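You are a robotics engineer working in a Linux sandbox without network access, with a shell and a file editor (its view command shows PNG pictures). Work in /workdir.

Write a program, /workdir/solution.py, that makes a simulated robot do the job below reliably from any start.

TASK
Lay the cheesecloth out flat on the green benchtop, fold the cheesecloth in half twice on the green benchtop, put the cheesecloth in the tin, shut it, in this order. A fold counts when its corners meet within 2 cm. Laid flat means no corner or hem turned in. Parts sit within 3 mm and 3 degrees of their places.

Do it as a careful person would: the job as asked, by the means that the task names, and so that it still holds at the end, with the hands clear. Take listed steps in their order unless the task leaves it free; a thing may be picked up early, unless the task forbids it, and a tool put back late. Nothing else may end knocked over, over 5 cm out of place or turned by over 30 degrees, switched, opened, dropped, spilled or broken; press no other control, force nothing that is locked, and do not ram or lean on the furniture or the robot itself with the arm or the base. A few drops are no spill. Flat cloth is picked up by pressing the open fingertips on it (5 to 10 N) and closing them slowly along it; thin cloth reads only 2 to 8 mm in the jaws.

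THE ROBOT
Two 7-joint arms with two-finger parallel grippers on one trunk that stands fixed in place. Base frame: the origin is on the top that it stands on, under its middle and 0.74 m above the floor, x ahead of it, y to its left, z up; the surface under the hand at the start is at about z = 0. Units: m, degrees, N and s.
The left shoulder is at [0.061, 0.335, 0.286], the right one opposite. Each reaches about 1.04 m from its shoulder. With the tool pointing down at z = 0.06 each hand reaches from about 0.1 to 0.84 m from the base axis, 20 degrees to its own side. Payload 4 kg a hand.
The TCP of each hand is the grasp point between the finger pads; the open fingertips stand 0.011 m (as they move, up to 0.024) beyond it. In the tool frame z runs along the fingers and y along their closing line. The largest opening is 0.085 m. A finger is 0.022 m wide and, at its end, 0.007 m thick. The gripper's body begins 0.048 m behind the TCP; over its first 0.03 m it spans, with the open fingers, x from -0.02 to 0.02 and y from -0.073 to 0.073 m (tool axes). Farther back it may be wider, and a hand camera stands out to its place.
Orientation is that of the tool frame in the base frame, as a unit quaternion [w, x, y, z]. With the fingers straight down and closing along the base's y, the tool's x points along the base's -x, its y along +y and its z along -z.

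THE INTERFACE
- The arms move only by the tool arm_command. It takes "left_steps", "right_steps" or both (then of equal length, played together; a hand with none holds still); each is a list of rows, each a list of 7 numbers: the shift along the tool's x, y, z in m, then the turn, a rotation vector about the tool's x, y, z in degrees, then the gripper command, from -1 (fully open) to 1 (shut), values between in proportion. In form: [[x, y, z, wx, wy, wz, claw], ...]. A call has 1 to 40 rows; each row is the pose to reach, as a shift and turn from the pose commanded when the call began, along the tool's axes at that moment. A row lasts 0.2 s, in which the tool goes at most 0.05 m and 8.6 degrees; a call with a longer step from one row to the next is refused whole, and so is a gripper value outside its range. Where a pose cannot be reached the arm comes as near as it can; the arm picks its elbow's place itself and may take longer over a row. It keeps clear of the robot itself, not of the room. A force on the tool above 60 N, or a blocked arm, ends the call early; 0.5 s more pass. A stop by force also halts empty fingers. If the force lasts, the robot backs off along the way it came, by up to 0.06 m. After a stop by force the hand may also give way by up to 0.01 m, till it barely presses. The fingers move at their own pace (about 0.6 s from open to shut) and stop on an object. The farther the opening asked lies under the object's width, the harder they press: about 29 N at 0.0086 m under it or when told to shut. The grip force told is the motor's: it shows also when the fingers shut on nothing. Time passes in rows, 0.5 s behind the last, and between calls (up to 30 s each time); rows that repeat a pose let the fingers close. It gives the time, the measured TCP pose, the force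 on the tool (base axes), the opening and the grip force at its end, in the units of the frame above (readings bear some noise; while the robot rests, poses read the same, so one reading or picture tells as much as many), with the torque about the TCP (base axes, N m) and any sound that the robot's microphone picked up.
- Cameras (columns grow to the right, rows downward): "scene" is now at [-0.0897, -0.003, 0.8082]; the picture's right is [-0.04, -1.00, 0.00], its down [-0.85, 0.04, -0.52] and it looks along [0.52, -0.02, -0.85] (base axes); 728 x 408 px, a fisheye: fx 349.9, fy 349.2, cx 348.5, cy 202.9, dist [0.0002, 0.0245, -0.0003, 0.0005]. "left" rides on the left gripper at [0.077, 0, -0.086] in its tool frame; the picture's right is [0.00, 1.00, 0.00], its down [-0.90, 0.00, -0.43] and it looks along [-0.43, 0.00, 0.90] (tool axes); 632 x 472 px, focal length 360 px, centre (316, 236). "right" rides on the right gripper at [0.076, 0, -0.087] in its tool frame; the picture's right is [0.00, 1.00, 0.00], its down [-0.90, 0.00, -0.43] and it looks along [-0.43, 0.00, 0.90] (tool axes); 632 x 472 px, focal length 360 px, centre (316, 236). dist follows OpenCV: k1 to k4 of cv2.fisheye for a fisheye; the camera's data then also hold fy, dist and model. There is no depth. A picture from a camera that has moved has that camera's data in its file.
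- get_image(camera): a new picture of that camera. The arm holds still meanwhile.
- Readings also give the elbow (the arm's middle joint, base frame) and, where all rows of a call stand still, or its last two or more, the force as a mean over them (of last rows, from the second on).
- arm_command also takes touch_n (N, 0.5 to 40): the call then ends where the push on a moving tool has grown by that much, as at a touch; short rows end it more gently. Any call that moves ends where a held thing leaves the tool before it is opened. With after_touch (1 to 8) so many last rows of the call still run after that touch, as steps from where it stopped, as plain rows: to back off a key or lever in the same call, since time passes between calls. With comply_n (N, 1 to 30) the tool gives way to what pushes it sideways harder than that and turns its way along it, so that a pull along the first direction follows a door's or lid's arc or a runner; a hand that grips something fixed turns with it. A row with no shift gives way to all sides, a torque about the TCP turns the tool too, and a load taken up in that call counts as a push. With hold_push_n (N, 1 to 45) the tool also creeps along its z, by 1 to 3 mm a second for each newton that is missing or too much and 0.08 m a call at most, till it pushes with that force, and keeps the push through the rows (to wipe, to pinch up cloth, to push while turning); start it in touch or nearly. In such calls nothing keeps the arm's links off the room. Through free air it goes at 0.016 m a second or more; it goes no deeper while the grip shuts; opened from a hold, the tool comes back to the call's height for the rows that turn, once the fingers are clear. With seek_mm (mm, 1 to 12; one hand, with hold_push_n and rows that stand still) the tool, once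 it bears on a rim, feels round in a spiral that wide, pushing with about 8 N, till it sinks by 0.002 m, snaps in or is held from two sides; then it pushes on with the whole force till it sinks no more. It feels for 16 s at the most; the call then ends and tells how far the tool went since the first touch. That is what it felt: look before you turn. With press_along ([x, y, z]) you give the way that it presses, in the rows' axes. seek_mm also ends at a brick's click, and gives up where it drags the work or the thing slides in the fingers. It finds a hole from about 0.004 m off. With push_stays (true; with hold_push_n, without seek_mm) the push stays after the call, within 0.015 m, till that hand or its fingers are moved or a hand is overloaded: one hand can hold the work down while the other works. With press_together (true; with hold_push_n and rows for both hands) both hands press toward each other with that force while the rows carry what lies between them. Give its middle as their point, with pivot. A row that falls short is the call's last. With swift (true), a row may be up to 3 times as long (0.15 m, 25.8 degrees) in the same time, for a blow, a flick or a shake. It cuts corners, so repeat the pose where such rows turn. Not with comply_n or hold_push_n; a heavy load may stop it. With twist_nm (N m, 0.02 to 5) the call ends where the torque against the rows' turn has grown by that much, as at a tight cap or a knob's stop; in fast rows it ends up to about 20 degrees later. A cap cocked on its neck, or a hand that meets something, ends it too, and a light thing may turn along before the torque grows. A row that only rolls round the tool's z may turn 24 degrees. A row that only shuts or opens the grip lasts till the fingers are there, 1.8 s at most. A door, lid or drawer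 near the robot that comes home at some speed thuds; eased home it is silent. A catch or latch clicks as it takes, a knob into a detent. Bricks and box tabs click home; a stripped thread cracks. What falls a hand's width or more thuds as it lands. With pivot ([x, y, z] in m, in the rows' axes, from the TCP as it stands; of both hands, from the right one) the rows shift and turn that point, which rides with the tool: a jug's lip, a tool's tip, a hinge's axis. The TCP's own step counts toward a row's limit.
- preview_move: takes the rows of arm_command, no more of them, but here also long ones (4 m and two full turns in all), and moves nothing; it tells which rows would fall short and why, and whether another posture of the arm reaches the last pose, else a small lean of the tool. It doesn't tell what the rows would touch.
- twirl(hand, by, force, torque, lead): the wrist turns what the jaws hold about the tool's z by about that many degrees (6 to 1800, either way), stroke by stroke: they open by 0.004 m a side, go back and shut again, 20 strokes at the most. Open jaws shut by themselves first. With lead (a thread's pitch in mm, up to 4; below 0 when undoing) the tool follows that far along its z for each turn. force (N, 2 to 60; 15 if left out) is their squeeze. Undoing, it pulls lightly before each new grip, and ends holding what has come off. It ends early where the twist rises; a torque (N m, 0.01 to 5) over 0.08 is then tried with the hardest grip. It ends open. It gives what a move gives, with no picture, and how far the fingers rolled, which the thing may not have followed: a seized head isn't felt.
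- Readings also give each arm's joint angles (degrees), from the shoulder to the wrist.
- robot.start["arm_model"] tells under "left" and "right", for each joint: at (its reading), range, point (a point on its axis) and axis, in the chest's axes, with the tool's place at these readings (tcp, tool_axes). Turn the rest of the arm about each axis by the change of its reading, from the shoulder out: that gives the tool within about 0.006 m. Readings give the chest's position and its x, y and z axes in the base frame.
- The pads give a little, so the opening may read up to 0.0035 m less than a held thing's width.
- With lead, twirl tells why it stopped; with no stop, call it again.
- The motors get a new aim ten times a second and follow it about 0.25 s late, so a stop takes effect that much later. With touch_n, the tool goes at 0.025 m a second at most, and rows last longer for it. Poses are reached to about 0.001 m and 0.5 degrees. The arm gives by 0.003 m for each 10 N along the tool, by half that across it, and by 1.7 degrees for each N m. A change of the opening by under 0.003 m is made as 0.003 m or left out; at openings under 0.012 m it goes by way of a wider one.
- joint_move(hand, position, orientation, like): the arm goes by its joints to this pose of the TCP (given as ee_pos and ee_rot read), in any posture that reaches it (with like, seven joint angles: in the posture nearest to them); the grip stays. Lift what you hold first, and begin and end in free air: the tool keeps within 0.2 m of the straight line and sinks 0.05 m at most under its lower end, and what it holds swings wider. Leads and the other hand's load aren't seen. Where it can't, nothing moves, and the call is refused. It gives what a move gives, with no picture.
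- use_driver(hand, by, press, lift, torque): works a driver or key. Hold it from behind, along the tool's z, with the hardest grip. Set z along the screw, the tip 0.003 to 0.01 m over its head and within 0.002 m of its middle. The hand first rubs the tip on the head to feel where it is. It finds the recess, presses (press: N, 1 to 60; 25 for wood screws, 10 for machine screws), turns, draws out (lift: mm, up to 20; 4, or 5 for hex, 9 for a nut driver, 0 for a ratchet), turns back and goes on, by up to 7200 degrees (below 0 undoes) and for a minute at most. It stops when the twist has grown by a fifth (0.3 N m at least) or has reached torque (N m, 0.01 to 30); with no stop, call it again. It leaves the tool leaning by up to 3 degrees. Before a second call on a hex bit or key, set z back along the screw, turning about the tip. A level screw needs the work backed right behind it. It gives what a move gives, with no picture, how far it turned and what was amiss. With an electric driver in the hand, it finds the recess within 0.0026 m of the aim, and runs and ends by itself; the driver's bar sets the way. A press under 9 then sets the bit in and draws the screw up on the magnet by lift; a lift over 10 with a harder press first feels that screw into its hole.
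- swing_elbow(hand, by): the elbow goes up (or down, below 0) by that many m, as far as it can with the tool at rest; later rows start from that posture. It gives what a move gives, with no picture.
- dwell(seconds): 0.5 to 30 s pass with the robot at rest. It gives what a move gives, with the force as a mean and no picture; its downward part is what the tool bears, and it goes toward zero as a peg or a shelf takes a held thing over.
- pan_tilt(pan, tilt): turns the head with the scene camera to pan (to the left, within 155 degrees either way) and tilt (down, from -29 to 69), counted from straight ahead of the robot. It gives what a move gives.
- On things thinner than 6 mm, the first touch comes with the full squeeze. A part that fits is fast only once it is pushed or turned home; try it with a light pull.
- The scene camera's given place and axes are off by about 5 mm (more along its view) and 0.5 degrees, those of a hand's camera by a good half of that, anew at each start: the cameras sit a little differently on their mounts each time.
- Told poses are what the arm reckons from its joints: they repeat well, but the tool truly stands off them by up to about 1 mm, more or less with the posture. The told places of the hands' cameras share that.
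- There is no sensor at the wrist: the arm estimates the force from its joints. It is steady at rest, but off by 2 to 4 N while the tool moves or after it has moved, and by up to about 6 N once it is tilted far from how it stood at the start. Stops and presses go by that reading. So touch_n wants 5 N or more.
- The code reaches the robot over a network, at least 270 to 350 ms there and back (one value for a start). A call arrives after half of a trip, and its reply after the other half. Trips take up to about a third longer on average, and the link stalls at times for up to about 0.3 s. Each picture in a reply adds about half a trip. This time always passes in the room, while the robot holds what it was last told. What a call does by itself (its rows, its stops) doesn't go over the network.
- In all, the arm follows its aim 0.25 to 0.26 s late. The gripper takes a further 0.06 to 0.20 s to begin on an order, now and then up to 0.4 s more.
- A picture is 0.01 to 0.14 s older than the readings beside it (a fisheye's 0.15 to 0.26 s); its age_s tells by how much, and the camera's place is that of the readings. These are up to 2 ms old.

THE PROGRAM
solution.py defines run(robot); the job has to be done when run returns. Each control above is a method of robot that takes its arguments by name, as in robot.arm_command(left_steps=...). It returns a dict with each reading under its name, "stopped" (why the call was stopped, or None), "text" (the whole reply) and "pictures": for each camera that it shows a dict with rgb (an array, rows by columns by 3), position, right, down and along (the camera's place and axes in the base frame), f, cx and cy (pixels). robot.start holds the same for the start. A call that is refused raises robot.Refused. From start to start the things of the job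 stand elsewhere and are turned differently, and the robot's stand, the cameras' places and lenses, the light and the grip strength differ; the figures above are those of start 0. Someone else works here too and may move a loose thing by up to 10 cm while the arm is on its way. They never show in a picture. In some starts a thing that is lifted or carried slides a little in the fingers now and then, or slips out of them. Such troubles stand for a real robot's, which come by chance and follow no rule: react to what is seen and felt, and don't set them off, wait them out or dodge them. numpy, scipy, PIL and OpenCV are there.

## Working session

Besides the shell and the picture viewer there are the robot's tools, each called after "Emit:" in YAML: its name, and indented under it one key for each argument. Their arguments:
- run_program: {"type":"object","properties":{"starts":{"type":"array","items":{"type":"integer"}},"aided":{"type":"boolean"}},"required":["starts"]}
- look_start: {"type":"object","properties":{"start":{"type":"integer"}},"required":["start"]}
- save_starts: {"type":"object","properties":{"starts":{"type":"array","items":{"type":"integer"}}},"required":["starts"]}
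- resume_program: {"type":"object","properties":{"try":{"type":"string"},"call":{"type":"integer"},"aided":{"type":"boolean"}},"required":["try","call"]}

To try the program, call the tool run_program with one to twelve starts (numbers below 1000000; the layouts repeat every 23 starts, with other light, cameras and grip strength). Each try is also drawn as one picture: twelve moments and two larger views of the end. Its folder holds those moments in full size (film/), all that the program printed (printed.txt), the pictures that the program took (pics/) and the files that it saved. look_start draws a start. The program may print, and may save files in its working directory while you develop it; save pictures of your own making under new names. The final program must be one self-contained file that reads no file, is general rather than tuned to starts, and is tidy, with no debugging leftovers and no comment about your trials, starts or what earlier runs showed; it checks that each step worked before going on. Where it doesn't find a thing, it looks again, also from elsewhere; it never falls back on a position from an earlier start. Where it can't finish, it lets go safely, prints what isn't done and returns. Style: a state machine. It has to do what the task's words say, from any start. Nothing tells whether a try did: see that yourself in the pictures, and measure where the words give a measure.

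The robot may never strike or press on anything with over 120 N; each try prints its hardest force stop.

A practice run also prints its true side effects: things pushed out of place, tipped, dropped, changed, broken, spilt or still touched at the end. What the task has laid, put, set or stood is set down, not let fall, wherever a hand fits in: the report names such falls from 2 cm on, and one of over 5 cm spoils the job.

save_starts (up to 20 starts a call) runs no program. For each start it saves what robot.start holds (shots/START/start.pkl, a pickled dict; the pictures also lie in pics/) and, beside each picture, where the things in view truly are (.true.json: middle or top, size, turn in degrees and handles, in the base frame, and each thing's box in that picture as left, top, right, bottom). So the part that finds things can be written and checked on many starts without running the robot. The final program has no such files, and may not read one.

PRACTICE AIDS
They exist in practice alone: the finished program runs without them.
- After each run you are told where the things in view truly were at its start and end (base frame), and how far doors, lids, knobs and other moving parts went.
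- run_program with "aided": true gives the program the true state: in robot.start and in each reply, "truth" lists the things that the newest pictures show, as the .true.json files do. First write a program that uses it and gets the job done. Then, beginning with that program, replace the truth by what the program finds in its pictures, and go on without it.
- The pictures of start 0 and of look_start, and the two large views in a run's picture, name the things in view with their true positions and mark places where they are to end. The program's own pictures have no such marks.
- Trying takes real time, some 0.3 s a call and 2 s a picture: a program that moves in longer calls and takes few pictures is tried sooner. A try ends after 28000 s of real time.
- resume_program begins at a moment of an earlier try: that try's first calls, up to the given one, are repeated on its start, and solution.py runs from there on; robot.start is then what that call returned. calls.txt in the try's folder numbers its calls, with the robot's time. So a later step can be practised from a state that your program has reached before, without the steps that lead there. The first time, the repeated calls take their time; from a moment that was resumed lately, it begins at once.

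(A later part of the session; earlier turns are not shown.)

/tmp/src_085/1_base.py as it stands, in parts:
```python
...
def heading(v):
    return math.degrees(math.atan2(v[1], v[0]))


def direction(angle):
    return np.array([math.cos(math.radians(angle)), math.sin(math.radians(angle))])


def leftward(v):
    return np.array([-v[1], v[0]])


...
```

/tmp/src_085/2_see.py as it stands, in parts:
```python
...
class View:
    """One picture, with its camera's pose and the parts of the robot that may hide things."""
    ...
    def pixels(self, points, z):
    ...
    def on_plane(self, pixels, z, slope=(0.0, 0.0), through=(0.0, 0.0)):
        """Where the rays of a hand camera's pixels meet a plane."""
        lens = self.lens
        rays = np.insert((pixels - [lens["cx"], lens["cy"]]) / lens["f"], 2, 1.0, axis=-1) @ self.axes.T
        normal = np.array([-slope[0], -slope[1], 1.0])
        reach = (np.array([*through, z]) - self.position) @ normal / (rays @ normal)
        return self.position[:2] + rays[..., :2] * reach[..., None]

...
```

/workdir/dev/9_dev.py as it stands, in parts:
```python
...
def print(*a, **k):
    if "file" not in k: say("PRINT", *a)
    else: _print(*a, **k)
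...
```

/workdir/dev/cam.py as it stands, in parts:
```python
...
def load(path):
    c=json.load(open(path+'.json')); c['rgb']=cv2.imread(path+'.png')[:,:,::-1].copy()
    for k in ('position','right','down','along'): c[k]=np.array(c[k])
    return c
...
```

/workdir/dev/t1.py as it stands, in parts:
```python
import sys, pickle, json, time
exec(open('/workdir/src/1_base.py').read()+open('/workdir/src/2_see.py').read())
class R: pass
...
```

```bash
cd /workdir; cat dev/9_dev.py; cat dev/variant.py; cat dev/build.sh; ls dev
```

```text
# ================================================================ development only
import os, time, traceback, json, pickle
_log = open("log.txt", "w")
def say(*a): print(*a, file=_log, flush=True)
def _r(a, n=3): return np.round(np.asarray(a, float), n).tolist()
def claim(name):
    for i in range(1000):
        try: os.mkdir('/tmp/claim_%s_%d' % (name, i)); return i
        except FileExistsError: pass
class Spy:
    def __init__(s, robot): s.r = robot; s.start = robot.start; s.Refused = robot.Refused; s.truth = {}; s.t = 0; s.n = 0; s.keep(robot.start)
    def keep(s, r):
        s.t = r.get("t", s.t)
        for a in r.get("truth", []) or []:
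            old = s.truth.get(a["name"])
            if old and a["name"] == "tin" and length(np.subtract(old["centre"], a["centre"])) > 0.0025: say("  TINMOVED", old["centre"], a["centre"])
            s.truth[a["name"]] = a
    def __getattr__(s, name):
        def call(**k):
            try: r = getattr(s.r, name)(**k)
            except s.Refused as e: say("    REFUSED", name, k.get("hand"), e); raise
            s.keep(r); s.n += 1
            if name == "arm_command":
                hs = [h for h in HANDS if h + "_steps" in k]
                say("    #%d t=%.1f rows=%d" % (s.n, r["t"], len(k[hs[0] + "_steps"])), {a: b for a, b in k.items() if "steps" not in a} or "", (r["stopped"] or "")[:70],
                    *[(h[0], _r(r[h + "_ee_pos"]), _r(r[h + "_force"], 0), r[h + "_opening"], [round(r[h + "_joint angles"][q]) for q in (0, 1, 2)]) for h in hs], *[l[:200] for l in r["text"].split("\n") if "out of reach" in l or "short" in l])
            else: say("    #%d" % s.n, name, {a: _r(b) if isinstance(b, list) else b for a, b in k.items()})
            return r
        return call
def cloth_truth():
    c = SPY.truth.get("cheesecloth")
    return c and {k: c.get(k) for k in ("own_corners", "lies_open", "top_z")}
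def wrap_method(cls, name, before=None, after=None):
    old = getattr(cls, name)
    def new(self, *a, **k):
        if before: before(self, *a, **k)
        r = old(self, *a, **k)
        if after: after(self, r, *a, **k)
        return r
    new.__name__ = name; setattr(cls, name, new)
_shots = [0]
def draw_cloth(cloth, tag, marks=()):
    im = np.exp(np.dstack([cloth.seen.light + cloth.seen.not_red - cloth.seen.not_blue, cloth.seen.light + cloth.seen.not_red + 0.27, cloth.seen.light])) * 90
    im = np.ascontiguousarray(np.uint8(np.clip(im * cloth.seen.valid[..., None], 0, 255))); g = cloth.grid
    pt = lambda p: tuple(map(int, g.cells(p)))
    for t in cloth.tips()[:8]: cv2.circle(im, pt(t.xy), int(4 + 8 * max(0, t.merit)), (0, 255, 255), 1)
    c = cloth_truth()
    for p in (c["own_corners"] if c else []): cv2.drawMarker(im, pt(p[:2]), (0, 0, 255), cv2.MARKER_CROSS, 9, 1)
    for h, p in marks:
        d = direction(p.inward) * p.pose.gap / 2; cv2.line(im, pt(p.pose.xy - d), pt(p.pose.xy + d), (255, 0, 0) if h == "left" else (255, 255, 0), 3)
    im = np.ascontiguousarray(im[::-1, ::-1].transpose(1, 0, 2)); k = (len(im) - 560) // 2
    cv2.imwrite("v%02d_%s.png" % (_shots[0], tag), im[k:-k, k:-k] if k > 0 else im)
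def describe(cloth):
    try:
        q = cloth.corners()
        say("  SHAPE area %.4f whole %s sides %s blunt %s wavy %.4f creases %d corners %s" % (cloth.area, cloth.whole, _r([length(b - a) for a, b in sides(q)], 4), _r(cloth.blunting(q)), cloth.waviness(q), len(cloth.creases(0.006)), _r(q)))
    except Exception as e: say("  SHAPE area %.4f" % cloth.area, e)
    say("  TRUE", json.dumps(cloth_truth()))
def after_look(job, cloth):
    _shots[0] += 1
    if cloth:
        describe(cloth); draw_cloth(cloth, "cloth")
        pickle.dump(dict(outline=cloth.outline, truth=cloth_truth(), bench=job.eyes.bench, tin=vars(job.eyes.tin), lid=vars(job.eyes.lid), place=vars(job.place), folds=job.folds,
                         origin=cloth.grid.origin, step=cloth.grid.step, values=np.float16(cloth.seen.values), valid=cloth.seen.valid), open("c%02d.pkl" % _shots[0], "wb"))
def after_measure(eyes, r, box, is_lid, hand):
    b = r[0]; t = SPY.truth.get("blue tin lid" if is_lid else "tin")
    say("  BOX", "lid" if is_lid else "tin", hand, _r(b.centre, 4), "z %.4f tilt %.2f" % (b.z, b.tilt()), t and ("err", _r((b.centre - t["centre"][:2]) * 1000, 1), round(wrap(b.yaw - t["yaw"], 90), 2), "true", t["centre"], t.get("tilt")))
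def after_tin(job, r):
    _shots[0] += 1
    if job.cloth: describe(job.cloth); draw_cloth(job.cloth, "tin")
for _n in Job.VISITS: wrap_method(Job, _n, before=lambda job, _n=_n: say("STATE", _n, "t=%.1f" % SPY.t, "real=%.0f" % (time.time() - T0)))
wrap_method(Job, "look_at_cloth", after=after_look)
wrap_method(Job, "check_tin", after=after_tin)
wrap_method(Job, "pinch", before=lambda job, p, *a: (draw_cloth(job.cloth, "cloth", p.items()), say("  PINCH", [(h, _r(x.anchor), round(x.inward), round(x.pose.yaw), _r(x.pose.lean, 0), round(x.cost, 2), x.grip is TOP_LAYER) for h, x in p.items()])))
wrap_method(Job, "release", before=lambda job, *a, **k: say("  HELD", json.dumps(cloth_truth())))
wrap_method(Job, "make_room", after=lambda job, r: say("  PLACE", job.place, "bench", _r(job.eyes.bench), "mount", {h: _r(m, 4) for h, m in job.eyes.mount.items()}, "lid", job.eyes.lid, SPY.truth.get("green benchtop")))
wrap_method(Eyes, "measure", after=after_measure)
_print = print
def print(*a, **k):
    if "file" not in k: say("PRINT", *a)
    else: _print(*a, **k)
def run(robot):
    global SPY, T0
    SPY, T0 = Spy(robot), time.time()
    exec(open("/workdir/dev/variant.py").read(), globals())
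    try: globals().get("experiment", lambda r: Job(r).run())(SPY)
    except Exception: say("CRASH", traceback.format_exc())
    say("END t=%.1f real=%.0f" % (SPY.t, time.time() - T0), json.dumps(cloth_truth()), SPY.truth.get("blue tin lid"), SPY.truth.get("tin"))
def setup(robot, run):
    """A job as it stood in that earlier try, from its log."""
    text = open("/workdir/runs/%s/log.txt" % run).read(); line = [l for l in text.split("\n") if "PLACE" in l][-1]
    job = Job(robot); e = job.eyes; array = np.array
    job.place = eval(re.search(r"Workplace\(.*?run_up=[\d.]+\)", line).group(0)); e.bench = np.array(eval(re.search(r"bench (\[\[.*?\]\])", line).group(1)))
    e.mount = {h: np.array(m) for h, m in eval(re.search(r"mount (\{.*?\})", line).group(1)).items()}; e.hand = list(e.mount)[0]
    e.lid = eval(re.search(r"lid (Box\(.*?slope=.*?\)\))", line).group(1))
    t = [a for a in json.load(open("/workdir/shots/%d/pics/000_scene.true.json" % (int(run.split("start")[1]) % 23)))["things"] if a["name"] == "tin"][0]
    e.tin = Box(np.array(t["centre"][:2]), t["yaw"], TIN, TIN_RIM); job.expected = job.place.centre, job.place.yaw
    return job
def _vary(name, **choices):
    """Before each visit of that state, set these globals to the next of their choices."""
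    count = [0]
    def before(job, *a):
        k = _k + count[0]; count[0] += 1; kw = {}
        for key, values in choices.items():
            kw[key] = values[k % len(values)]; k //= len(values)
        flat = {}
        for key, value in kw.items(): flat.update(value if isinstance(value, dict) else {key: value})
        for key, value in flat.items():
            if key in globals(): globals()[key] = value
            else:
                o = {"fold_once": FIRST, "fold_again": SECOND, "stow": CORNERS}[name]
                setattr(o.grip if key in Grip.__annotations__ and name != "stow" else o, key, value)
        say("  VARY", name, flat)
    wrap_method(Job, name, before=before)
def stop_at(*names, real=900):
    def before(job, *a, _n=None):
        if _n in names or time.time() - T0 > real: raise Stuck("enough")
    for n in Job.VISITS: wrap_method(Job, n, before=lambda job, _n=n: before(job, _n=_n))
wrap_method(Job, "release", after=lambda job, *a, **k: say("  RELEASED", json.dumps(cloth_truth())))
wrap_method(Job, "pinch", after=lambda job, r, p, *a: say("  OPENING", *["%.1f" % (1000 * job.arms.opening(h)) for h in p]))
def close_up(job, corner, inward, tag, z=0.0):
    """A close picture of a corner, for the checks."""
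    with suppress(Setback):
        view = job.eyes.look_down(corner + 0.008 * inward, 0.21 + z, heading(inward), 45.0)
        pickle.dump(dict(rgb=view.lens["rgb"], lens={k: v for k, v in view.lens.items() if k != "rgb"}, position=view.position, axes=view.axes, bench=view.bench_colour, corner=corner, corners=job.corners, inward=inward, folds=job.folds, tag=tag, truth=cloth_truth()), open("k%03d.pkl" % SPY.n, "wb"))
        say("  CLOSE", SPY.n, tag, json.dumps(cloth_truth()))
stop_at(real=1700)
_k = claim("v087"); _n = Counter()
def _true(): return np.array(cloth_truth()["own_corners"])
def _stroke_at(job, edge, outward, reach, tilt=-1.5, free=False):
    options = [(s.cost + length(edge - SHOULDER[h][:2]), h, s) for h in HANDS for s in pinches_at(h, edge - reach * direction(outward), outward + 180, replace(STROKE, bite=reach, tilt=tilt)) if s.cost < 1 and (free or fingers_fit(s, job.eyes))]
    if options:
        _, hand, s = min(options, key=lambda o: o[0]); job.approach({hand: s.pose.but(xy=s.anchor, gap=0.0)}); job.stroke({hand: s}); job.arms.lift([hand], 0.03)
_inspect = Job.inspect
def inspect(job):
    cloth = job.cloth = job.look_at_cloth()
    if cloth is not None and job.folds and job.ironings == 0 and _n["fresh"] != job.visits["fold_once"] * 100 + job.visits["fold_again"]:
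        _n["fresh"] = job.visits["fold_once"] * 100 + job.visits["fold_again"]
        job.corners = cloth.shaped(FLAT if len(job.folds) == 1 else (0.16, 0.2), (0.16, 0.2))
        if job.corners is not None and len(job.folds) == 1:
            u = job.folds[0]; ends = sorted(job.corners, key=lambda q: q @ u)[2:]
            for c in ends:
                inward = unit(-u + unit(np.mean(ends, axis=0) - c)); close_up(job, c, inward, "f1")
                t = _true(); t = t[np.argsort(np.linalg.norm(t[:, :2] - c, axis=1))[:2]]
                if length(t[0] - t[1]) > 0.014:
                    say("  NOTE f1stroke"); _stroke_at(job, c + 0.02 * inward + 0.014 * u, heading(u), 0.055); close_up(job, c, inward, "f1s")
        elif job.corners is not None:
            v, u = job.folds; c = max(job.corners, key=lambda q: q @ (u + v)); inward = -unit(u + v); close_up(job, c, inward, "f2")
            _n["f2"] += 1; kind = (_k + _n["f2"]) % 2
            say("  NOTE f2stroke", ("diag", "along")[kind])
            if kind == 0: _stroke_at(job, c, heading(-inward), 0.06, 0.0)
            else: _stroke_at(job, c - 0.02 * v, heading(u), 0.06, 0.0)
            close_up(job, c, inward, "f2s%d" % kind)
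        cloth = job.cloth = job.look_at_cloth()
    old, job.look_at_cloth = job.look_at_cloth, lambda: cloth
    try: return _inspect(job)
    finally: del job.look_at_cloth
Job.inspect = inspect
def unpinch(job, hand, way):
    arms = job.arms; _n["st"] += 1; kind = (_k // 2 + _n["st"]) % 2; say("  NOTE unpinch", ("press", "light")[kind]); say("  HELD", json.dumps(cloth_truth()))
    pose = arms.pose[hand]; gap = CORNERS.bite
    if kind == 0:
        job.open_along({hand: Pinch(pose.shifted(way * gap / 2, gap=gap), pose.xy, 0, 0, STROKE)}); arms.lift([hand], 0.07)
    else:
        arms.move(Leg({hand: pose.shifted(way * gap / 2, gap=gap, z=0.011 - retreat(gap))}, rows=8)); arms.lift([hand], 0.07)
    c = pose.xy + gap * way; job.corners = None
    close_up(job, c, -way, "t%d" % kind)
    _stroke_at(job, c - 0.006 * way, heading(way), 0.06, 0.0, True)
    close_up(job, c, -way, "ts%d" % kind)
Job.unpinch = unpinch
def bring_lid(job): return job.take_out()
Job.bring_lid = bring_lid
#!/bin/bash
cd /workdir; if [ "$1" = final ]; then cat src/[1-4]_*.py > solution.py; else cat src/[1-4]_*.py dev/9_dev.py > solution.py; fi; python3 -m py_compile solution.py && wc -l solution.py
9_dev.py
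a.sh
a6.py
act.py
all.py
build.sh
cam.py
close.py
crop.py
e1.py
e10.py
e11.py
e12.py
e13.py
e14.py
e15.py
e2.py
e3.py
e4.py
e5.py
e6.py
e7.py
e8.py
e9.py
f1.py
f2.py
fd.py
lab.py
lab2.py
lays.py
ld.py
miss.py
mont.py
off.py
peeks.py
pick.py
pics.py
pk.py
pz.py
r.sh
s.sh
seq.py
spr.py
st.py
sum.py
t1.py
t2.py
t3.py
t4.py
t5.py
t6.py
tr.py
variant.py
x1.py
xlib.py
ylib.py
```

```bash
cd /workdir; ls runs/087_start*/k*.pkl | wc -l; ls runs/086_start*/k*.pkl 2>/dev/null | wc -l; cat dev/close.py; python3 - <<'E'
import pickle,glob,collections
import numpy as np
C=collections.Counter()
for f in sorted(glob.glob('/workdir/runs/087_start*/k*.pkl')):
    d=pickle.load(open(f,'rb')); C[d['tag']]+=1
print(C)
print({k:(type(v), getattr(v,'shape',None)) for k,v in d.items()}); print(d['truth'], d['lens'])
E
```

```text
111
0
import glob,re,json,numpy as np,cv2,sys
sys.path.insert(0,'/workdir/dev'); from pics import picmap
ims=[]
for d in sorted(glob.glob('/workdir/runs/%s_*'%sys.argv[1]), key=lambda s:int(s.split('start')[-1])):
    L=open(d+'/log.txt').read().split('\n'); M=picmap(d)
    for l in L:
        if l.startswith('  PAIR'):
            n=int(l.split()[2]); c=np.array(json.loads(l[l.index('{"own'):])['own_corners'])
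            if n not in M: continue
            im=cv2.imread(M[n]); j=json.load(open(M[n][:-4]+'.json')); im=np.uint8(np.clip((np.float32(im)-70)*1.7,0,255))
            A=np.array([j['right'],j['down'],j['along']]); q=(c-j['position'])@A.T; px=q[:,:2]/q[:,2:]*j['f']+[j['cx'],j['cy']]
            for p in px: cv2.circle(im,tuple(map(int,p)),2,(0,0,255),-1)
            m=np.int32(np.median(px,axis=0)); im=cv2.copyMakeBorder(im,200,200,200,200,0)[m[1]+200-130:m[1]+200+130,m[0]+200-130:m[0]+200+130].copy()
            D=c[:,None]-c[None]; cv2.putText(im,'%s K%d/%d'%(d.split('start')[-1],1000*np.linalg.norm(D,axis=2).max(),1000*np.linalg.norm(D[...,:2],axis=2).max()),(5,20),0,.6,(0,255,255),2); ims.append(im)
while len(ims)%6: ims.append(ims[0]*0)
cv2.imwrite('/tmp/m.png',np.vstack([np.hstack(ims[i:i+6]) for i in range(0,len(ims),6)]))
Counter({'f1': 40, 'f2': 18, 'f2s1': 11, 'f1s': 11, 'f2s0': 7, 't0': 6, 'ts0': 6, 't1': 6, 'ts1': 6})
{'rgb': (<class 'numpy.ndarray'>, (472, 632, 3)), 'lens': (<class 'dict'>, None), 'position': (<class 'numpy.ndarray'>, (3,)), 'axes': (<class 'numpy.ndarray'>, (3, 3)), 'bench': (<class 'numpy.ndarray'>, (3,)), 'corner': (<class 'numpy.ndarray'>, (2,)), 'corners': (<class 'NoneType'>, None), 'inward': (<class 'numpy.ndarray'>, (2,)), 'folds': (<class 'list'>, None), 'tag': (<class 'str'>, None), 'truth': (<class 'dict'>, None)}
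{'own_corners': [[0.318, 0.196, 0.005], [0.289, 0.201, 0.019], [0.297, 0.193, 0.005], [0.313, 0.192, 0.005]], 'lies_open': 0.26, 'top_z': 0.025} {'position': array([0.3237, 0.2279, 0.2112]), 'right': array([-0.9971, -0.0754,  0.0044]), 'down': array([-0.0725,  0.9718,  0.2243]), 'along': array([-0.0212,  0.2233, -0.9745]), 'f': 359.8, 'cx': 316.0, 'cy': 236.0, 'age_s': 0.032}
```

```bash
cd /workdir; cat > dev/k.py <<'E'
import pickle,glob,sys,numpy as np,cv2,math
exec(open('/workdir/src/1_base.py').read()); exec(open('/workdir/src/2_see.py').read())
def load(f):
    d=pickle.load(open(f,'rb')); v=View({**d['lens'],'rgb':d['rgb']},d['bench'],np.zeros((0,4)),True); v.position,v.axes=d['position'],d['axes']; d['view']=v
    t=np.array(d['truth']['own_corners']); n=2 if d['tag'].startswith('f1') else 4
    d['t']=t[np.argsort(np.linalg.norm(t[:,:2]-d['corner'],axis=1))[:n]]; D=d['t'][:,None]-d['t'][None]
    d['K3'],d['K2']=1000*np.linalg.norm(D,axis=2).max(),1000*np.linalg.norm(D[...,:2],axis=2).max(); d['name']=f.split('runs/')[1].replace('_start','/').replace('.pkl','')
    return d
def frame(d,step=0.0004,lo=-0.03,hi=0.075):
    a=direction(heading(d['inward'])-45); b=leftward(a); s=np.arange(lo,hi,step)
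    return d['corner']+s[None,:,None]*a+s[:,None,None]*b,(lambda p:((p-d['corner'])@a-lo,(p-d['corner'])@b-lo))
def files(runs,tags): 
    out=[]
    for r in runs.split(','):
        for f in sorted(glob.glob('/workdir/runs/%s_start*/k*.pkl'%r)):
            d=load(f)
            if d['tag'] in tags.split(','): out.append(d)
    return out
def sheet(ims,n,name='/tmp/m.png'):
    while len(ims)%n: ims.append(ims[0]*0)
    cv2.imwrite(name,np.vstack([np.hstack(ims[i:i+n]) for i in range(0,len(ims),n)]))
if __name__=='__main__':
    ims=[]; a,b=map(int,sys.argv[3].split(':'))
    for d in sorted(files(sys.argv[1],sys.argv[2]),key=lambda d:-d['K3'])[a:b]:
        step=0.0004; P,loc=frame(d,step); v=d['view']; z=0.005 if d['tag'][:2]=='f1' else 0.009
        w=v.pixels(P,z).astype(np.float32); im=cv2.remap(np.ascontiguousarray(d['rgb'][...,::-1]),w,None,cv2.INTER_CUBIC).astype(np.float32)
        m=np.percentile(im[130:,130:].reshape(-1,3),70,axis=0); im=np.uint8(np.clip((im/m-0.55)*400,0,255)).copy()
        for p in d['t']:
            q=v.on_plane(v.pixels(p[None,:2],p[2]),z)[0]; x,y=loc(q); cv2.circle(im,(int(x/step),int(y/step)),2,(0,0,255),-1); cv2.putText(im,'%d'%round(1000*p[2]),(int(x/step)-16,int(y/step)-3),0,.35,(0,0,255),1)
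        cv2.putText(im,'%s %s K%d/%d'%(d['name'][4:],d['tag'],d['K3'],d['K2']),(3,14),0,.45,(0,255,255),1); ims.append(im)
    sheet(ims,6)
E
python3 dev/k.py 087 f1,f1s 0:24
```

```text
(no output)
```

View /tmp/m.png

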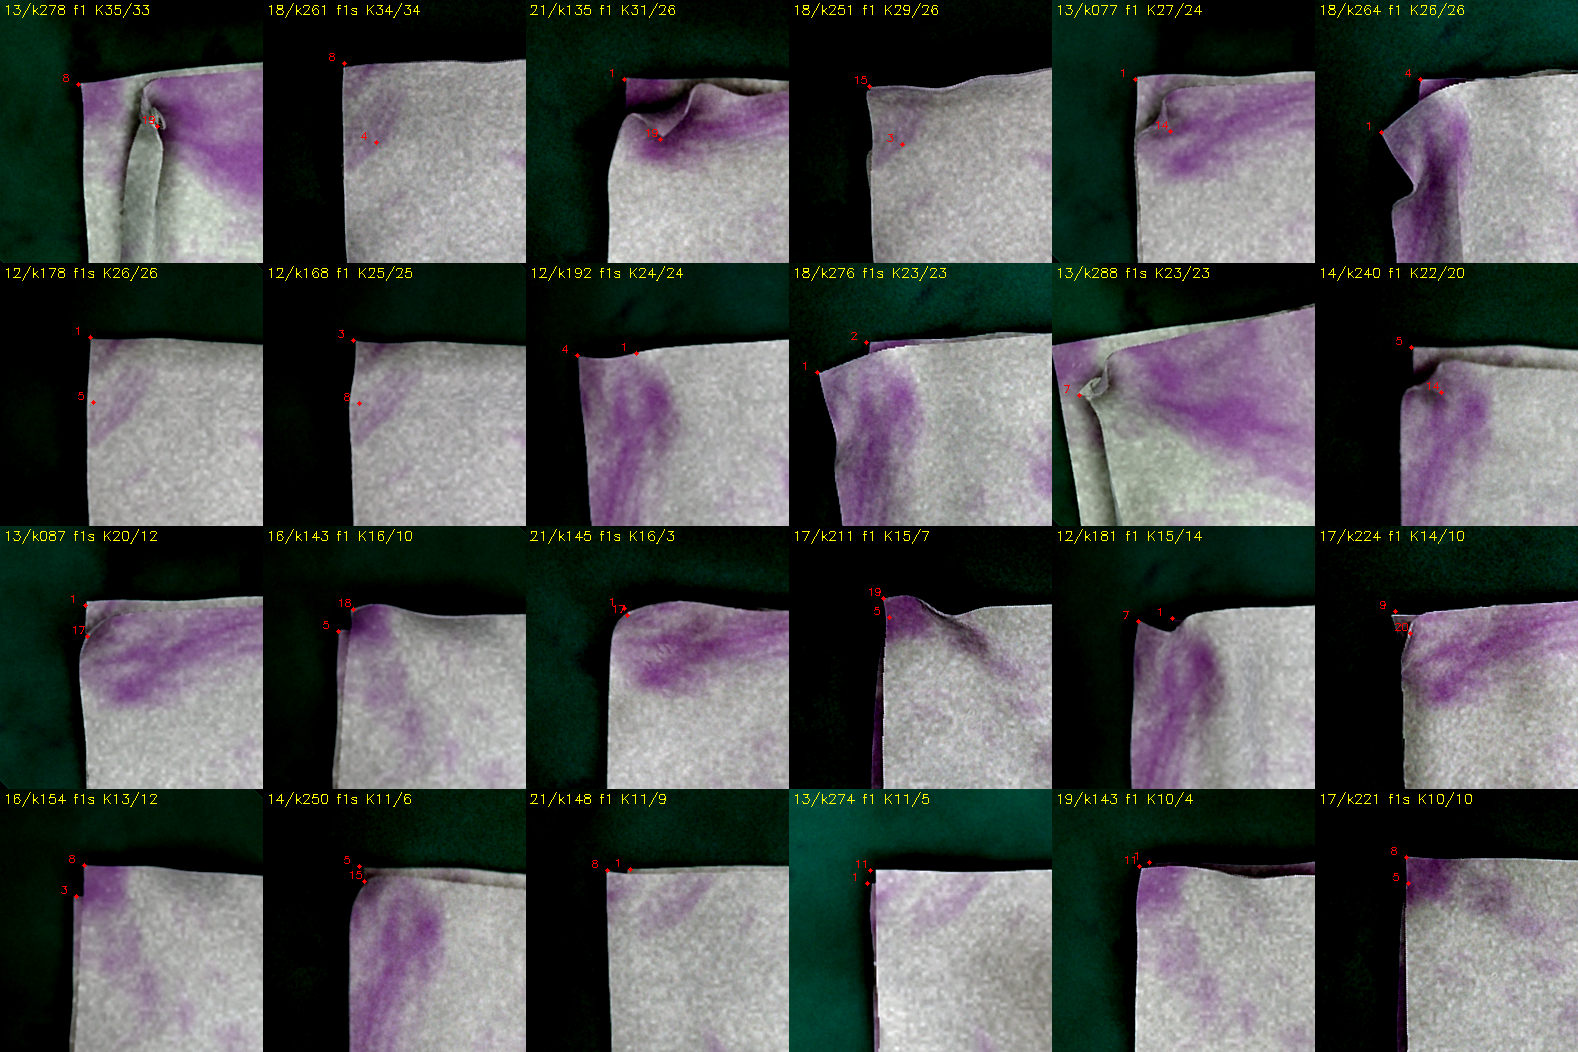

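```bash
cd /workdir; for s in 12 18; do echo == $s; grep -nE "STATE (fold_once|fold_again|iron|stow)|TRUE|HELD|RELEASED|OPENING|SHAPE|PINCH" runs/087_start$s/log.txt | awk -v s=$s '/STATE fold_once/{print p2; print p1; c=7} c>0{print; c--} {p2=p1;p1=$0}' | cut -c1-250; done
```

```text
== 12
219:  SHAPE area 0.1218 whole True sides [0.3518, 0.3407, 0.3593, 0.3441] blunt [0.005, 0.002, 0.0, 0.001] wavy 0.0056 creases 443 corners [[0.218, 0.126], [0.225, -0.226], [0.566, -0.225], [0.562, 0.134]]
220:  TRUE {"own_corners": [[0.228, -0.225, 0.001], [0.56, -0.222, 0.016], [0.556, 0.13, 0.015], [0.222, 0.121, 0.007]], "lies_open": 0.95, "top_z": 0.016}
222:STATE fold_once t=436.3 real=1164
223:  PINCH [('right', [0.539, -0.204], -179, -89, [3.0, 0.0], 0.0, False), ('left', [0.536, 0.112], -179, -89, [3.0, 0.0], 0.0, False)]
230:  OPENING 2.5 2.1
232:  HELD {"own_corners": [[0.219, -0.224, 0.001], [0.241, -0.21, 0.032], [0.234, 0.123, 0.034], [0.232, 0.121, 0.008]], "lies_open": 0.48, "top_z": 0.034}
234:  RELEASED {"own_corners": [[0.219, -0.225, 0.001], [0.205, -0.224, 0.007], [0.207, 0.123, 0.003], [0.232, 0.121, 0.008]], "lies_open": 0.51, "top_z": 0.015}
237:  SHAPE area 0.0653 whole True sides [0.1825, 0.3608, 0.1865, 0.3615] blunt [0.007, 0.004, 0.001, 0.007] wavy 0.0061 creases 0 corners [[0.201, -0.232], [0.383, -0.239], [0.393, 0.122], [0.206, 0.129]]
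238:  TRUE {"own_corners": [[0.219, -0.225, 0.001], [0.205, -0.224, 0.007], [0.207, 0.123, 0.003], [0.232, 0.121, 0.008]], "lies_open": 0.51, "top_z": 0.015}
== 18
110:  SHAPE area 0.1249 whole True sides [0.3511, 0.355, 0.3576, 0.3564] blunt [0.004, 0.002, 0.002, 0.0] wavy 0.0052 creases 0 corners [[0.214, 0.142], [0.219, -0.209], [0.574, -0.218], [0.57, 0.14]]
111:  TRUE {"own_corners": [[0.218, 0.139, 0.003], [0.566, 0.139, 0.01], [0.57, -0.215, 0.012], [0.221, -0.21, 0.001]], "lies_open": 0.98, "top_z": 0.013}
113:STATE fold_once t=220.2 real=471
114:  PINCH [('right', [0.548, -0.196], 179, -91, [3.0, -0.0], 0.0, False), ('left', [0.544, 0.118], 179, -91, [3.0, -0.0], 0.0, False)]
121:  OPENING 1.5 1.5
123:  HELD {"own_corners": [[0.211, 0.14, 0.003], [0.229, 0.14, 0.024], [0.234, -0.203, 0.029], [0.224, -0.21, 0.001]], "lies_open": 0.5, "top_z": 0.029}
125:  RELEASED {"own_corners": [[0.209, 0.14, 0.003], [0.212, 0.14, 0.005], [0.22, -0.208, 0.004], [0.223, -0.21, 0.001]], "lies_open": 0.5, "top_z": 0.012}
128:  SHAPE area 0.0640 whole True sides [0.3545, 0.1783, 0.3642, 0.1785] blunt [0.003, 0.001, 0.001, 0.002] wavy 0.0052 creases 230 corners [[0.206, 0.142], [0.221, -0.212], [0.4, -0.211], [0.384, 0.153]]
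129:  TRUE {"own_corners": [[0.209, 0.14, 0.003], [0.212, 0.14, 0.005], [0.22, -0.208, 0.004], [0.223, -0.21, 0.001]], "lies_open": 0.5, "top_z": 0.012}
341:  SHAPE area 0.1250 whole True sides [0.3534, 0.3533, 0.3582, 0.3527] blunt [0.012, 0.006, 0.004, 0.005] wavy 0.0078 creases 15 corners [[0.217, 0.128], [0.215, -0.226], [0.568, -0.223], [0.57, 0.135]]
342:  TRUE {"own_corners": [[0.227, -0.226, 0.009], [0.565, -0.214, 0.017], [0.567, 0.13, 0.001], [0.23, 0.115, 0.009]], "lies_open": 0.97, "top_z": 0.017}
344:STATE fold_once t=645.6 real=1618
345:  PINCH [('right', [0.542, -0.202], -179, -89, [3.0, 0.0], 0.0, False), ('left', [0.544, 0.113], -179, -89, [3.0, 0.0], 0.0, False)]
352:  OPENING 2.1 2.4
354:  HELD {"own_corners": [[0.199, -0.223, 0.005], [0.231, -0.196, 0.029], [0.233, 0.12, 0.006], [0.238, 0.112, 0.003]], "lies_open": 0.47, "top_z": 0.031}
356:  RELEASED {"own_corners": [[0.198, -0.223, 0.004], [0.184, -0.201, 0.001], [0.216, 0.127, 0.015], [0.239, 0.113, 0.003]], "lies_open": 0.5, "top_z": 0.018}
359:  SHAPE area 0.0645 whole True sides [0.1706, 0.366, 0.1778, 0.3547] blunt [0.011, 0.002, 0.004, 0.001] wavy 0.0082 creases 97 corners [[0.187, -0.225], [0.357, -0.24], [0.389, 0.125], [0.211, 0.129]]
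360:  TRUE {"own_corners": [[0.198, -0.223, 0.004], [0.184, -0.201, 0.001], [0.216, 0.127, 0.015], [0.239, 0.113, 0.003]], "lies_open": 0.5, "top_z": 0.018}
```

```bash
cd /workdir; python3 dev/k.py 087 f2,f2s0,f2s1 0:36; cp /tmp/m.png /tmp/p.png; python3 dev/k.py 087 t0,t1,ts0,ts1 0:24
```

```text
(no output)
```

View /tmp/p.png

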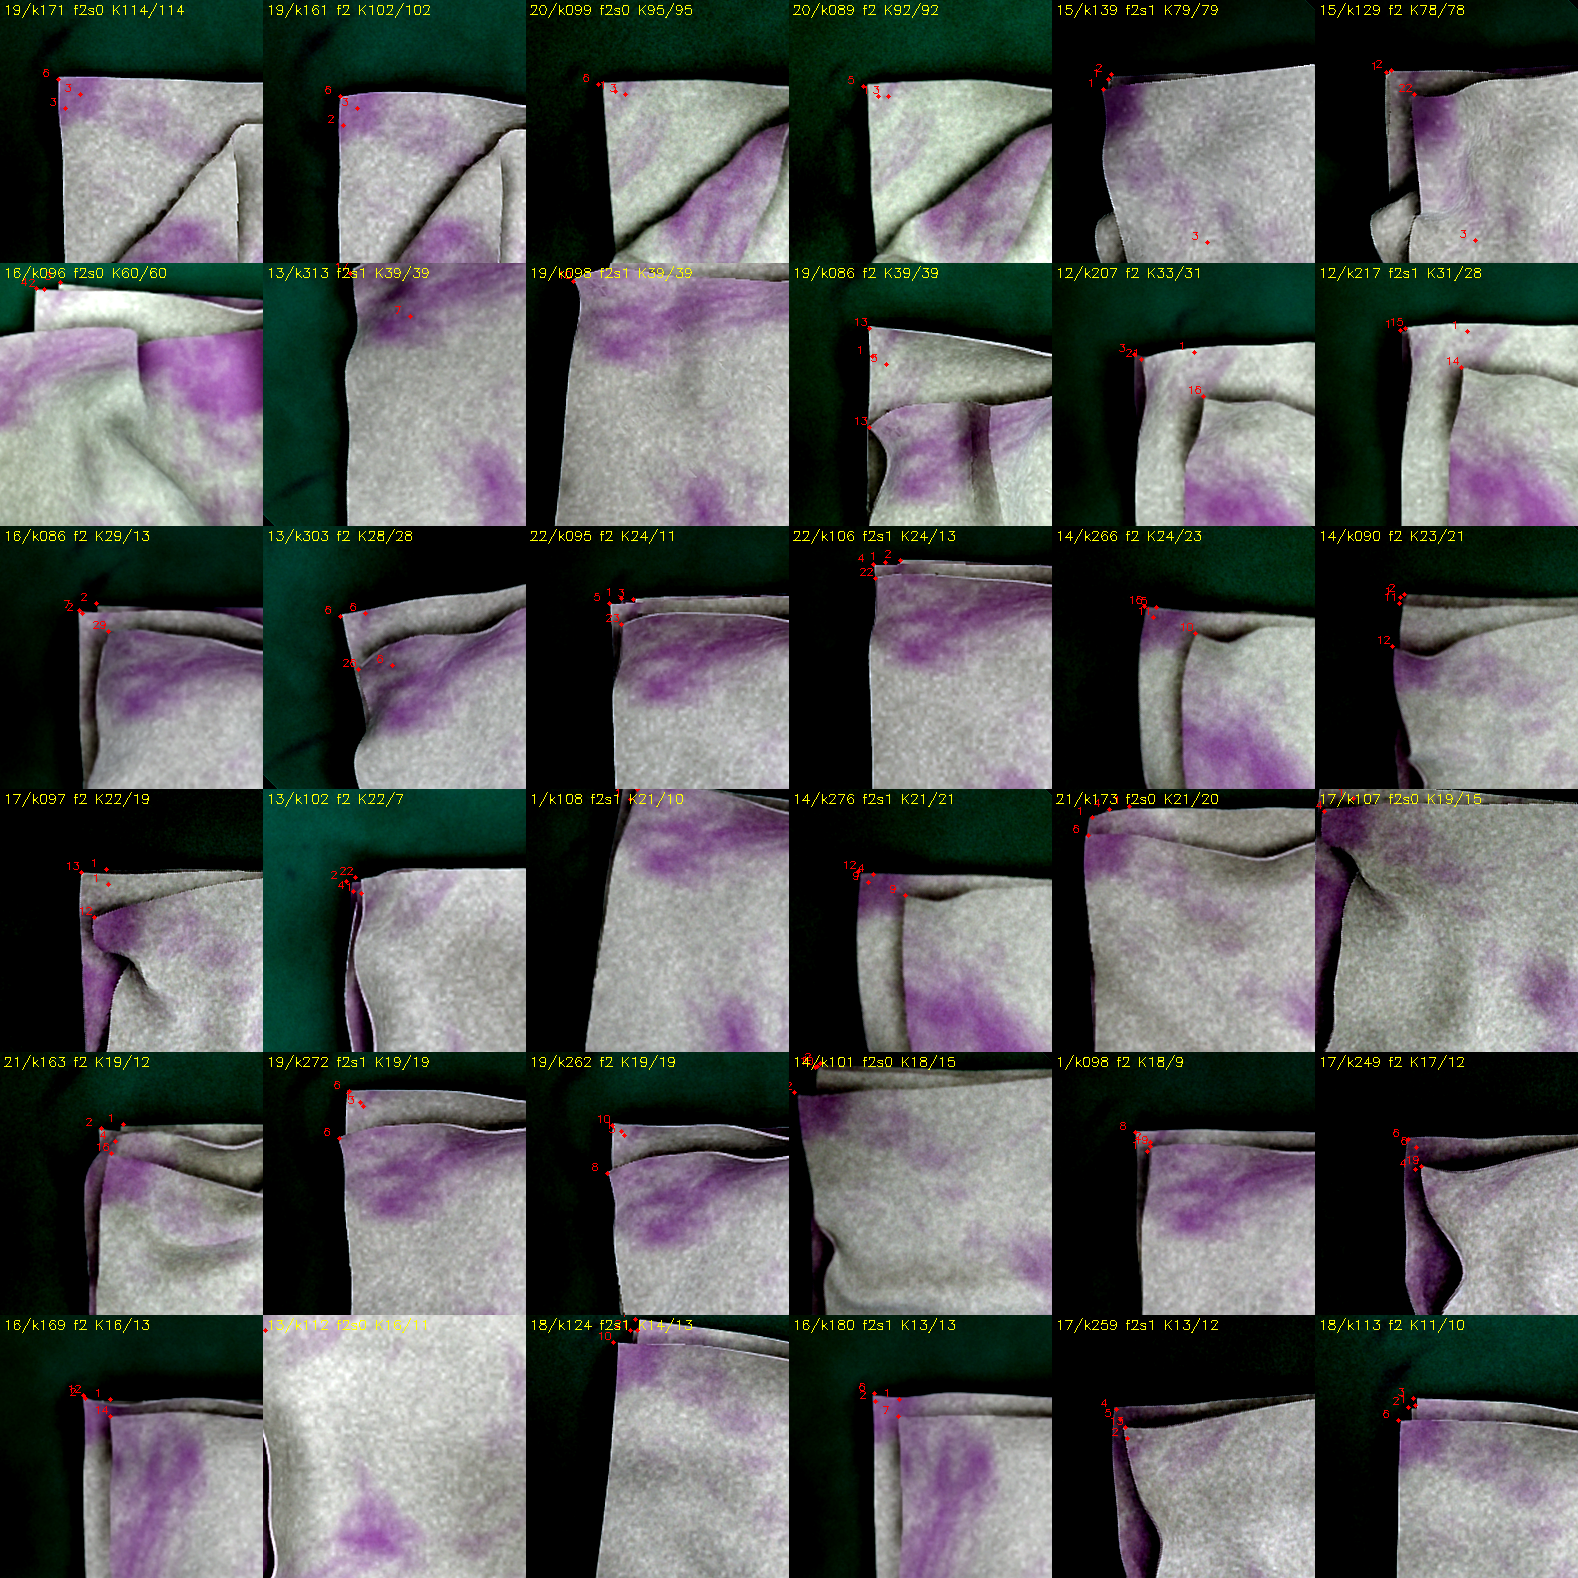

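View /tmp/m.png

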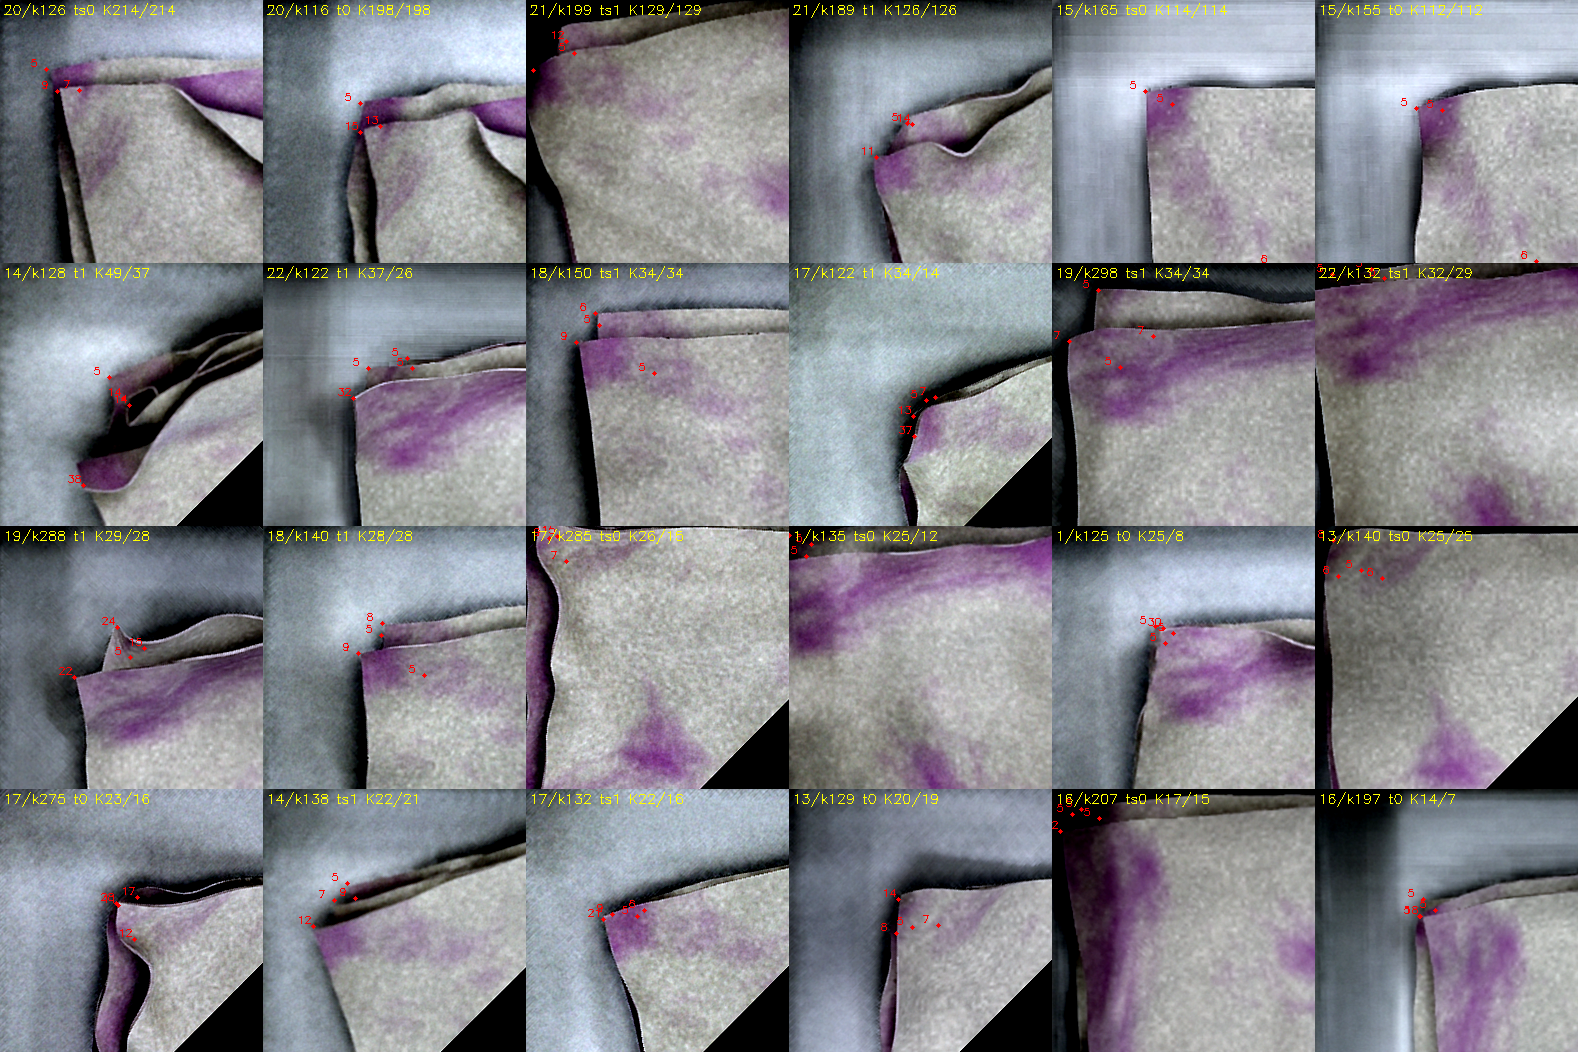

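```bash
cd /workdir; cat > dev/g2.py <<'E'
import glob,re,json,sys,numpy as np
# per fold 2: offsets of the four layers (bottom, second, third, top) in (along fold 2, toward loose edge, z)
def tr(l): return np.array(json.loads(l[l.index('{"own'):])['own_corners'])
for run in sys.argv[1].split(','):
  for d in sorted(glob.glob('/workdir/runs/%s_start*'%run), key=lambda s:int(s.split('start')[-1])):
    L=open(d+'/log.txt').read().split('\n'); flat=None; last=None
    for i,l in enumerate(L):
        if l.startswith('  TRUE') and 'own' in l: last=tr(l)
        if l.startswith('STATE fold_once'):
            flat=last
            try: held1=tr(next(x for x in L[i:i+16] if x.startswith('  RELEASED')))
            except StopIteration: continue
            mv=np.linalg.norm(held1[:,:2]-flat[:,:2],axis=1)>0.2
        if l.startswith('STATE fold_again'):
            s=last; seg=L[i+1:]; seg=seg[:next((k for k,x in enumerate(seg) if x.startswith('STATE')),len(seg))]
            op=[x.split()[1] for x in seg if x.startswith('  OPENING')]; vary=[x[7:] for x in seg if x.startswith('  VARY')]
            try: h=tr(next(x for x in seg if x.startswith('  HELD'))); r=tr(next(x for x in seg if x.startswith('  RELEASED')))
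            except StopIteration: print(d[-11:],'no release',op); continue
            m2=np.linalg.norm(r[:,:2]-s[:,:2],axis=1)>0.15
            try: order=[np.flatnonzero(a&b)[0] for a,b in ((~mv,~m2),(mv,~m2),(mv,m2),(~mv,m2))]
            except IndexError: print(d[-11:],'odd',op); continue
            u=(s[~m2].mean(0)-s[m2].mean(0))[:2]; u/=np.linalg.norm(u); v=np.array([-u[1],u[0]]); v*=np.sign(v@(flat[~mv].mean(0)-flat[mv].mean(0))[:2])
            o=r[order[:2],:2].mean(0); f=lambda c:' '.join('(%4d%4d%3d)'%(1000*(p[:2]-o)@u,1000*(p[:2]-o)@v,1000*p[2]) for p in c)
            D=r[:,None]-r[None]; pre=(s[order[3]]-s[order[2]])[:2]; sh=(o-s[order[:2],:2].mean(0))
            print('%-12s'%d.split('/')[-1].replace('start',''),'%-10s'%','.join(op),'pre(%3d%3d)'%(-1000*pre@u,1000*pre@v),'base(%3d%3d)'%(1000*sh@u,1000*sh@v),'held',f(h[order[2:]]),'| end',f(r[order]),'K%d/%d'%(1000*np.linalg.norm(D,axis=2).max(),1000*np.linalg.norm(D[...,:2],axis=2).max()),*vary)
E
python3 dev/g2.py 086,087 | cut -c1-220
```

```text
086_0        6.0        pre(  0 -7) base(  0  4) held ( -33   6 40) ( -48 -13 23) | end (   0 -12  1) (   0  12 11) (   8  13 15) (   3  -6 16) K30/26
086_0        2.9        pre(  0 -2) base( 43  4) held ( -83 -23 28) ( -83 -20 23) | end (  10   1 16) ( -10  -1  4) ( -30   0 20) ( -50  -8 12) K61/61
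086_1        4.8        pre(  0  0) base(-11  1) held ( -43 -16 39) ( -43 -28 41) | end (   0  -2  1) (   0   2  3) (  16   0  7) (  10  -9 14) K19/17
086_1        3.7        pre(  2  7) base(  0  0) held ( -38 -12 43) ( -43 -20 43) | end (   4   2  1) (  -4  -2  3) (   7  -5  5) (   1  -6 11) K13/12
086_2        10.3       pre(  1 -5) base( -8 -1) held (   6   9 36) ( -31   0 15) | end (  14  11  1) ( -14 -11  5) (  21  16  3) (   7   3 26) K45/45
086_3        4.4        pre(  3  0) base(  1  1) held ( -42  -5 43) ( -57 -42 23) | end (  -1   2  1) (   1  -2  3) (  11   2  4) (  -2 -14 33) K36/22
086_3        3.2        pre(  0  3) base(  0  0) held (  -6 -19 17) ( -37  -3 24) | end (   0   0  2) (   0   0  4) (  -2  -4  7) ( -35  -3 18) K39/36
086_4        3.7        pre( -1  2) base( -8  1) held ( -52 -17 34) ( -49 -24 34) | end (   0   0  1) (   0   0  3) (  20   1 10) (   1  -6 26) K26/20
086_4        6.8        pre(  1  3) base( -7  0) held ( -44  -8 26) ( -52  -6 15) | end (   0   0  1) (   0   0  3) (  12   2  6) (   7   6 17) K18/13
086_4        3.7        pre(  2  1) base( -6  1) held ( -41  -6 33) ( -21  -8 21) | end (   3  -1  6) (  -3   1  6) (  12   4  8) ( -16   1 14) K29/29
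086_5        8.0        pre(  5 -2) base(  6 -3) held (  -8 -16  9) (-129  13 10) | end (   1  -3  2) (  -1   3  2) ( -11   0 14) (-129  13 10) K131/131
/086_start5 odd ['2.4']
086_6        6.5        pre(  1  0) base( -6  0) held ( -43 -19 49) ( -58  -9  9) | end (  -2   0  1) (   2   0  4) (  13   1 11) (   6   3 13) K18/16
086_6        6.5        pre( -1  0) base(  4 -1) held ( -49   2 24) ( -63 -12 21) | end (   0   4 10) (   0  -4 10) (  -1   7 13) ( -16   0 25) K23/17
086_7        3.2        pre( -9 -1) base( -6 -3) held ( -31   1 23) ( -49 -58 16) | end (   0   0  1) (   0   0  3) (  21   3  2) ( -40 -56 20) K88/86
086_8        5.3        pre( -1 -4) base( -8  0) held ( -44 -17 45) ( -50 -33  5) | end (  -2   1  1) (   2  -1  2) (  16   4  3) (  -1 -12 28) K35/25
086_9        7.3        pre( -4 -5) base( -5  1) held ( -43  -5 41) ( -56 -41  8) | end (   1  -3  1) (  -1   3  1) (  15   7  3) (   8  -6 16) K20/17
086_11       6.5        pre(  1  3) base( -7 -1) held ( -44  -9 25) ( -52  -9 26) | end (   0   0  1) (   0   0  3) (  18  -2  9) (  11   2  8) K20/19
086_11       4.5        pre( -2  8) base( -2  4) held ( -39   0 37) ( -58 -17 31) | end (   2   2  1) (  -2  -2 12) (   6   6 16) (   0   1 19) K18/12
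086_11       6.5        pre(  0  0) base( -1  0) held ( -38  -5 40) ( -52 -15 13) | end (  -2   5  1) (   2  -5  2) (   8   4  5) ( -12  -7 27) K33/24
087_1        6.4        pre(  2 -1) base( -4  0) held ( -47   0 31) ( -57 -10 21) | end (  -1   0  1) (   1   0  2) (   6   5  8) (   0   0 19) K18/9
087_12       3.2        pre(  0-26) base(  3  0) held ( -19   7 41) ( -75 -55 16) | end (   0 -12  1) (   0  12  3) (  -2   9 21) ( -17 -13 16) K33/31
087_13       6.8        pre( 12  0) base( -7  0) held ( -23  -7 38) ( -62  -6 16) | end (  -2  -2  1) (   2   2  2) (   0  -1  4) (  -1   4 22) K22/7
087_13       8.8        pre(  1 -5) base( -6 -2) held ( -24   2 52) ( -22  -2 38) | end (  10   4  6) ( -10  -4  6) (  10  14  6) (  -8   9 26) K28/28
087_14       6.1        pre(  0  3) base(  2  0) held ( -70 -70 44) ( -62 -92 48) | end (   0   0  1) (   0   0  2) (   0  -3 11) (   3 -20 12) K23/21
087_14       2.4        pre( -5 -7) base(  0  3) held ( -62 -10 21) ( -77 -70 20) | end (   0   2  5) (   0  -2 11) (   4   1 16) ( -16  -7 10) K24/23
087_15       3.6        pre( -2  9) base( -9  0) held ( -33 -72  2) ( -19 -27 52) | end (   1   0  1) (  -1   0  2) ( -34 -70  3) (  -9  -9 22) K78/78
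087_16       6.3        pre(  1 -4) base(  4 -1) held ( -67 -10 37) ( -80 -65 15) | end (  -1   3  2) (   1  -3  2) (   0   4  7) (  -9  -5 28) K28/12
087_16       6.7        pre(  3-12) base( -1 -1) held ( -52   0 25) ( -60 -17 19) | end (   0  -5  1) (   0   5  2) (   1   6 12) (  -7  -4 14) K16/13
087_17       4.0        pre( -1  1) base( -8  0) held ( -60 -21 33) ( -42 -62 46) | end (   0  -3  1) (   0   3  1) (  10   2 13) (   5 -15 12) K22/19
087_17       4.4        pre(  1  0) base( 11 -2) held ( -34 -12 51) ( -80 -36 34) | end (   0  -4  4) (   0   4  6) (   2   7  6) (  -1  -2 19) K17/12
087_18       6.0        pre(  0  2) base(  2 -1) held ( -58  -7 27) ( -59   0 21) | end (   0  -1  1) (   0   1  2) (   3   0  3) (  -5   5  6) K11/10
087_19       3.3        pre( -9  0) base(  0 -2) held ( -37  -1 43) ( -32  -4 25) | end (   1   2  1) (  -1  -2  3) (  12   4 14) ( -26   4 13) K39/39
087_19       4.1        pre( -4  1) base( -5  0) held ( -51  -4  6) ( -90 -50  9) | end (   3  -3  3) (  -3   3  2) (   8   3  6) ( -75 -54  7) K102/102
087_19       5.6        pre( -8 -1) base( -1  0) held ( -44   1 31) ( -65 -14 30) | end (   1   0  1) (  -1   0  3) (   3   4 10) ( -15   6  8) K19/19
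087_20       3.7        pre( -5 -1) base( -3  0) held ( -52  -3 39) ( -77 -38  5) | end (   0   1  1) (   0  -1  3) (   4   7  5) ( -73 -42  7) K92/92
087_21       2.8        pre( -3  1) base( -1  0) held ( -45  -6 38) ( -84 -56 24) | end (   1  -1  1) (  -1   1  1) (  10  -1  8) ( -26   2 15) K38/38
087_21       6.7        pre(  0  3) base(  0  0) held ( -38 -12 38) ( -28 -21 42) | end (   0  -4  1) (   0   4  2) (  -6  -1  4) ( -10   0 16) K19/12
087_22       6.3        pre(  0  0) base(  2  0) held ( -42  -1 43) ( -68  -6 10) | end (   0   2  1) (   0  -2  3) (  -1   7  5) (  -9   3 23) K24/11
```

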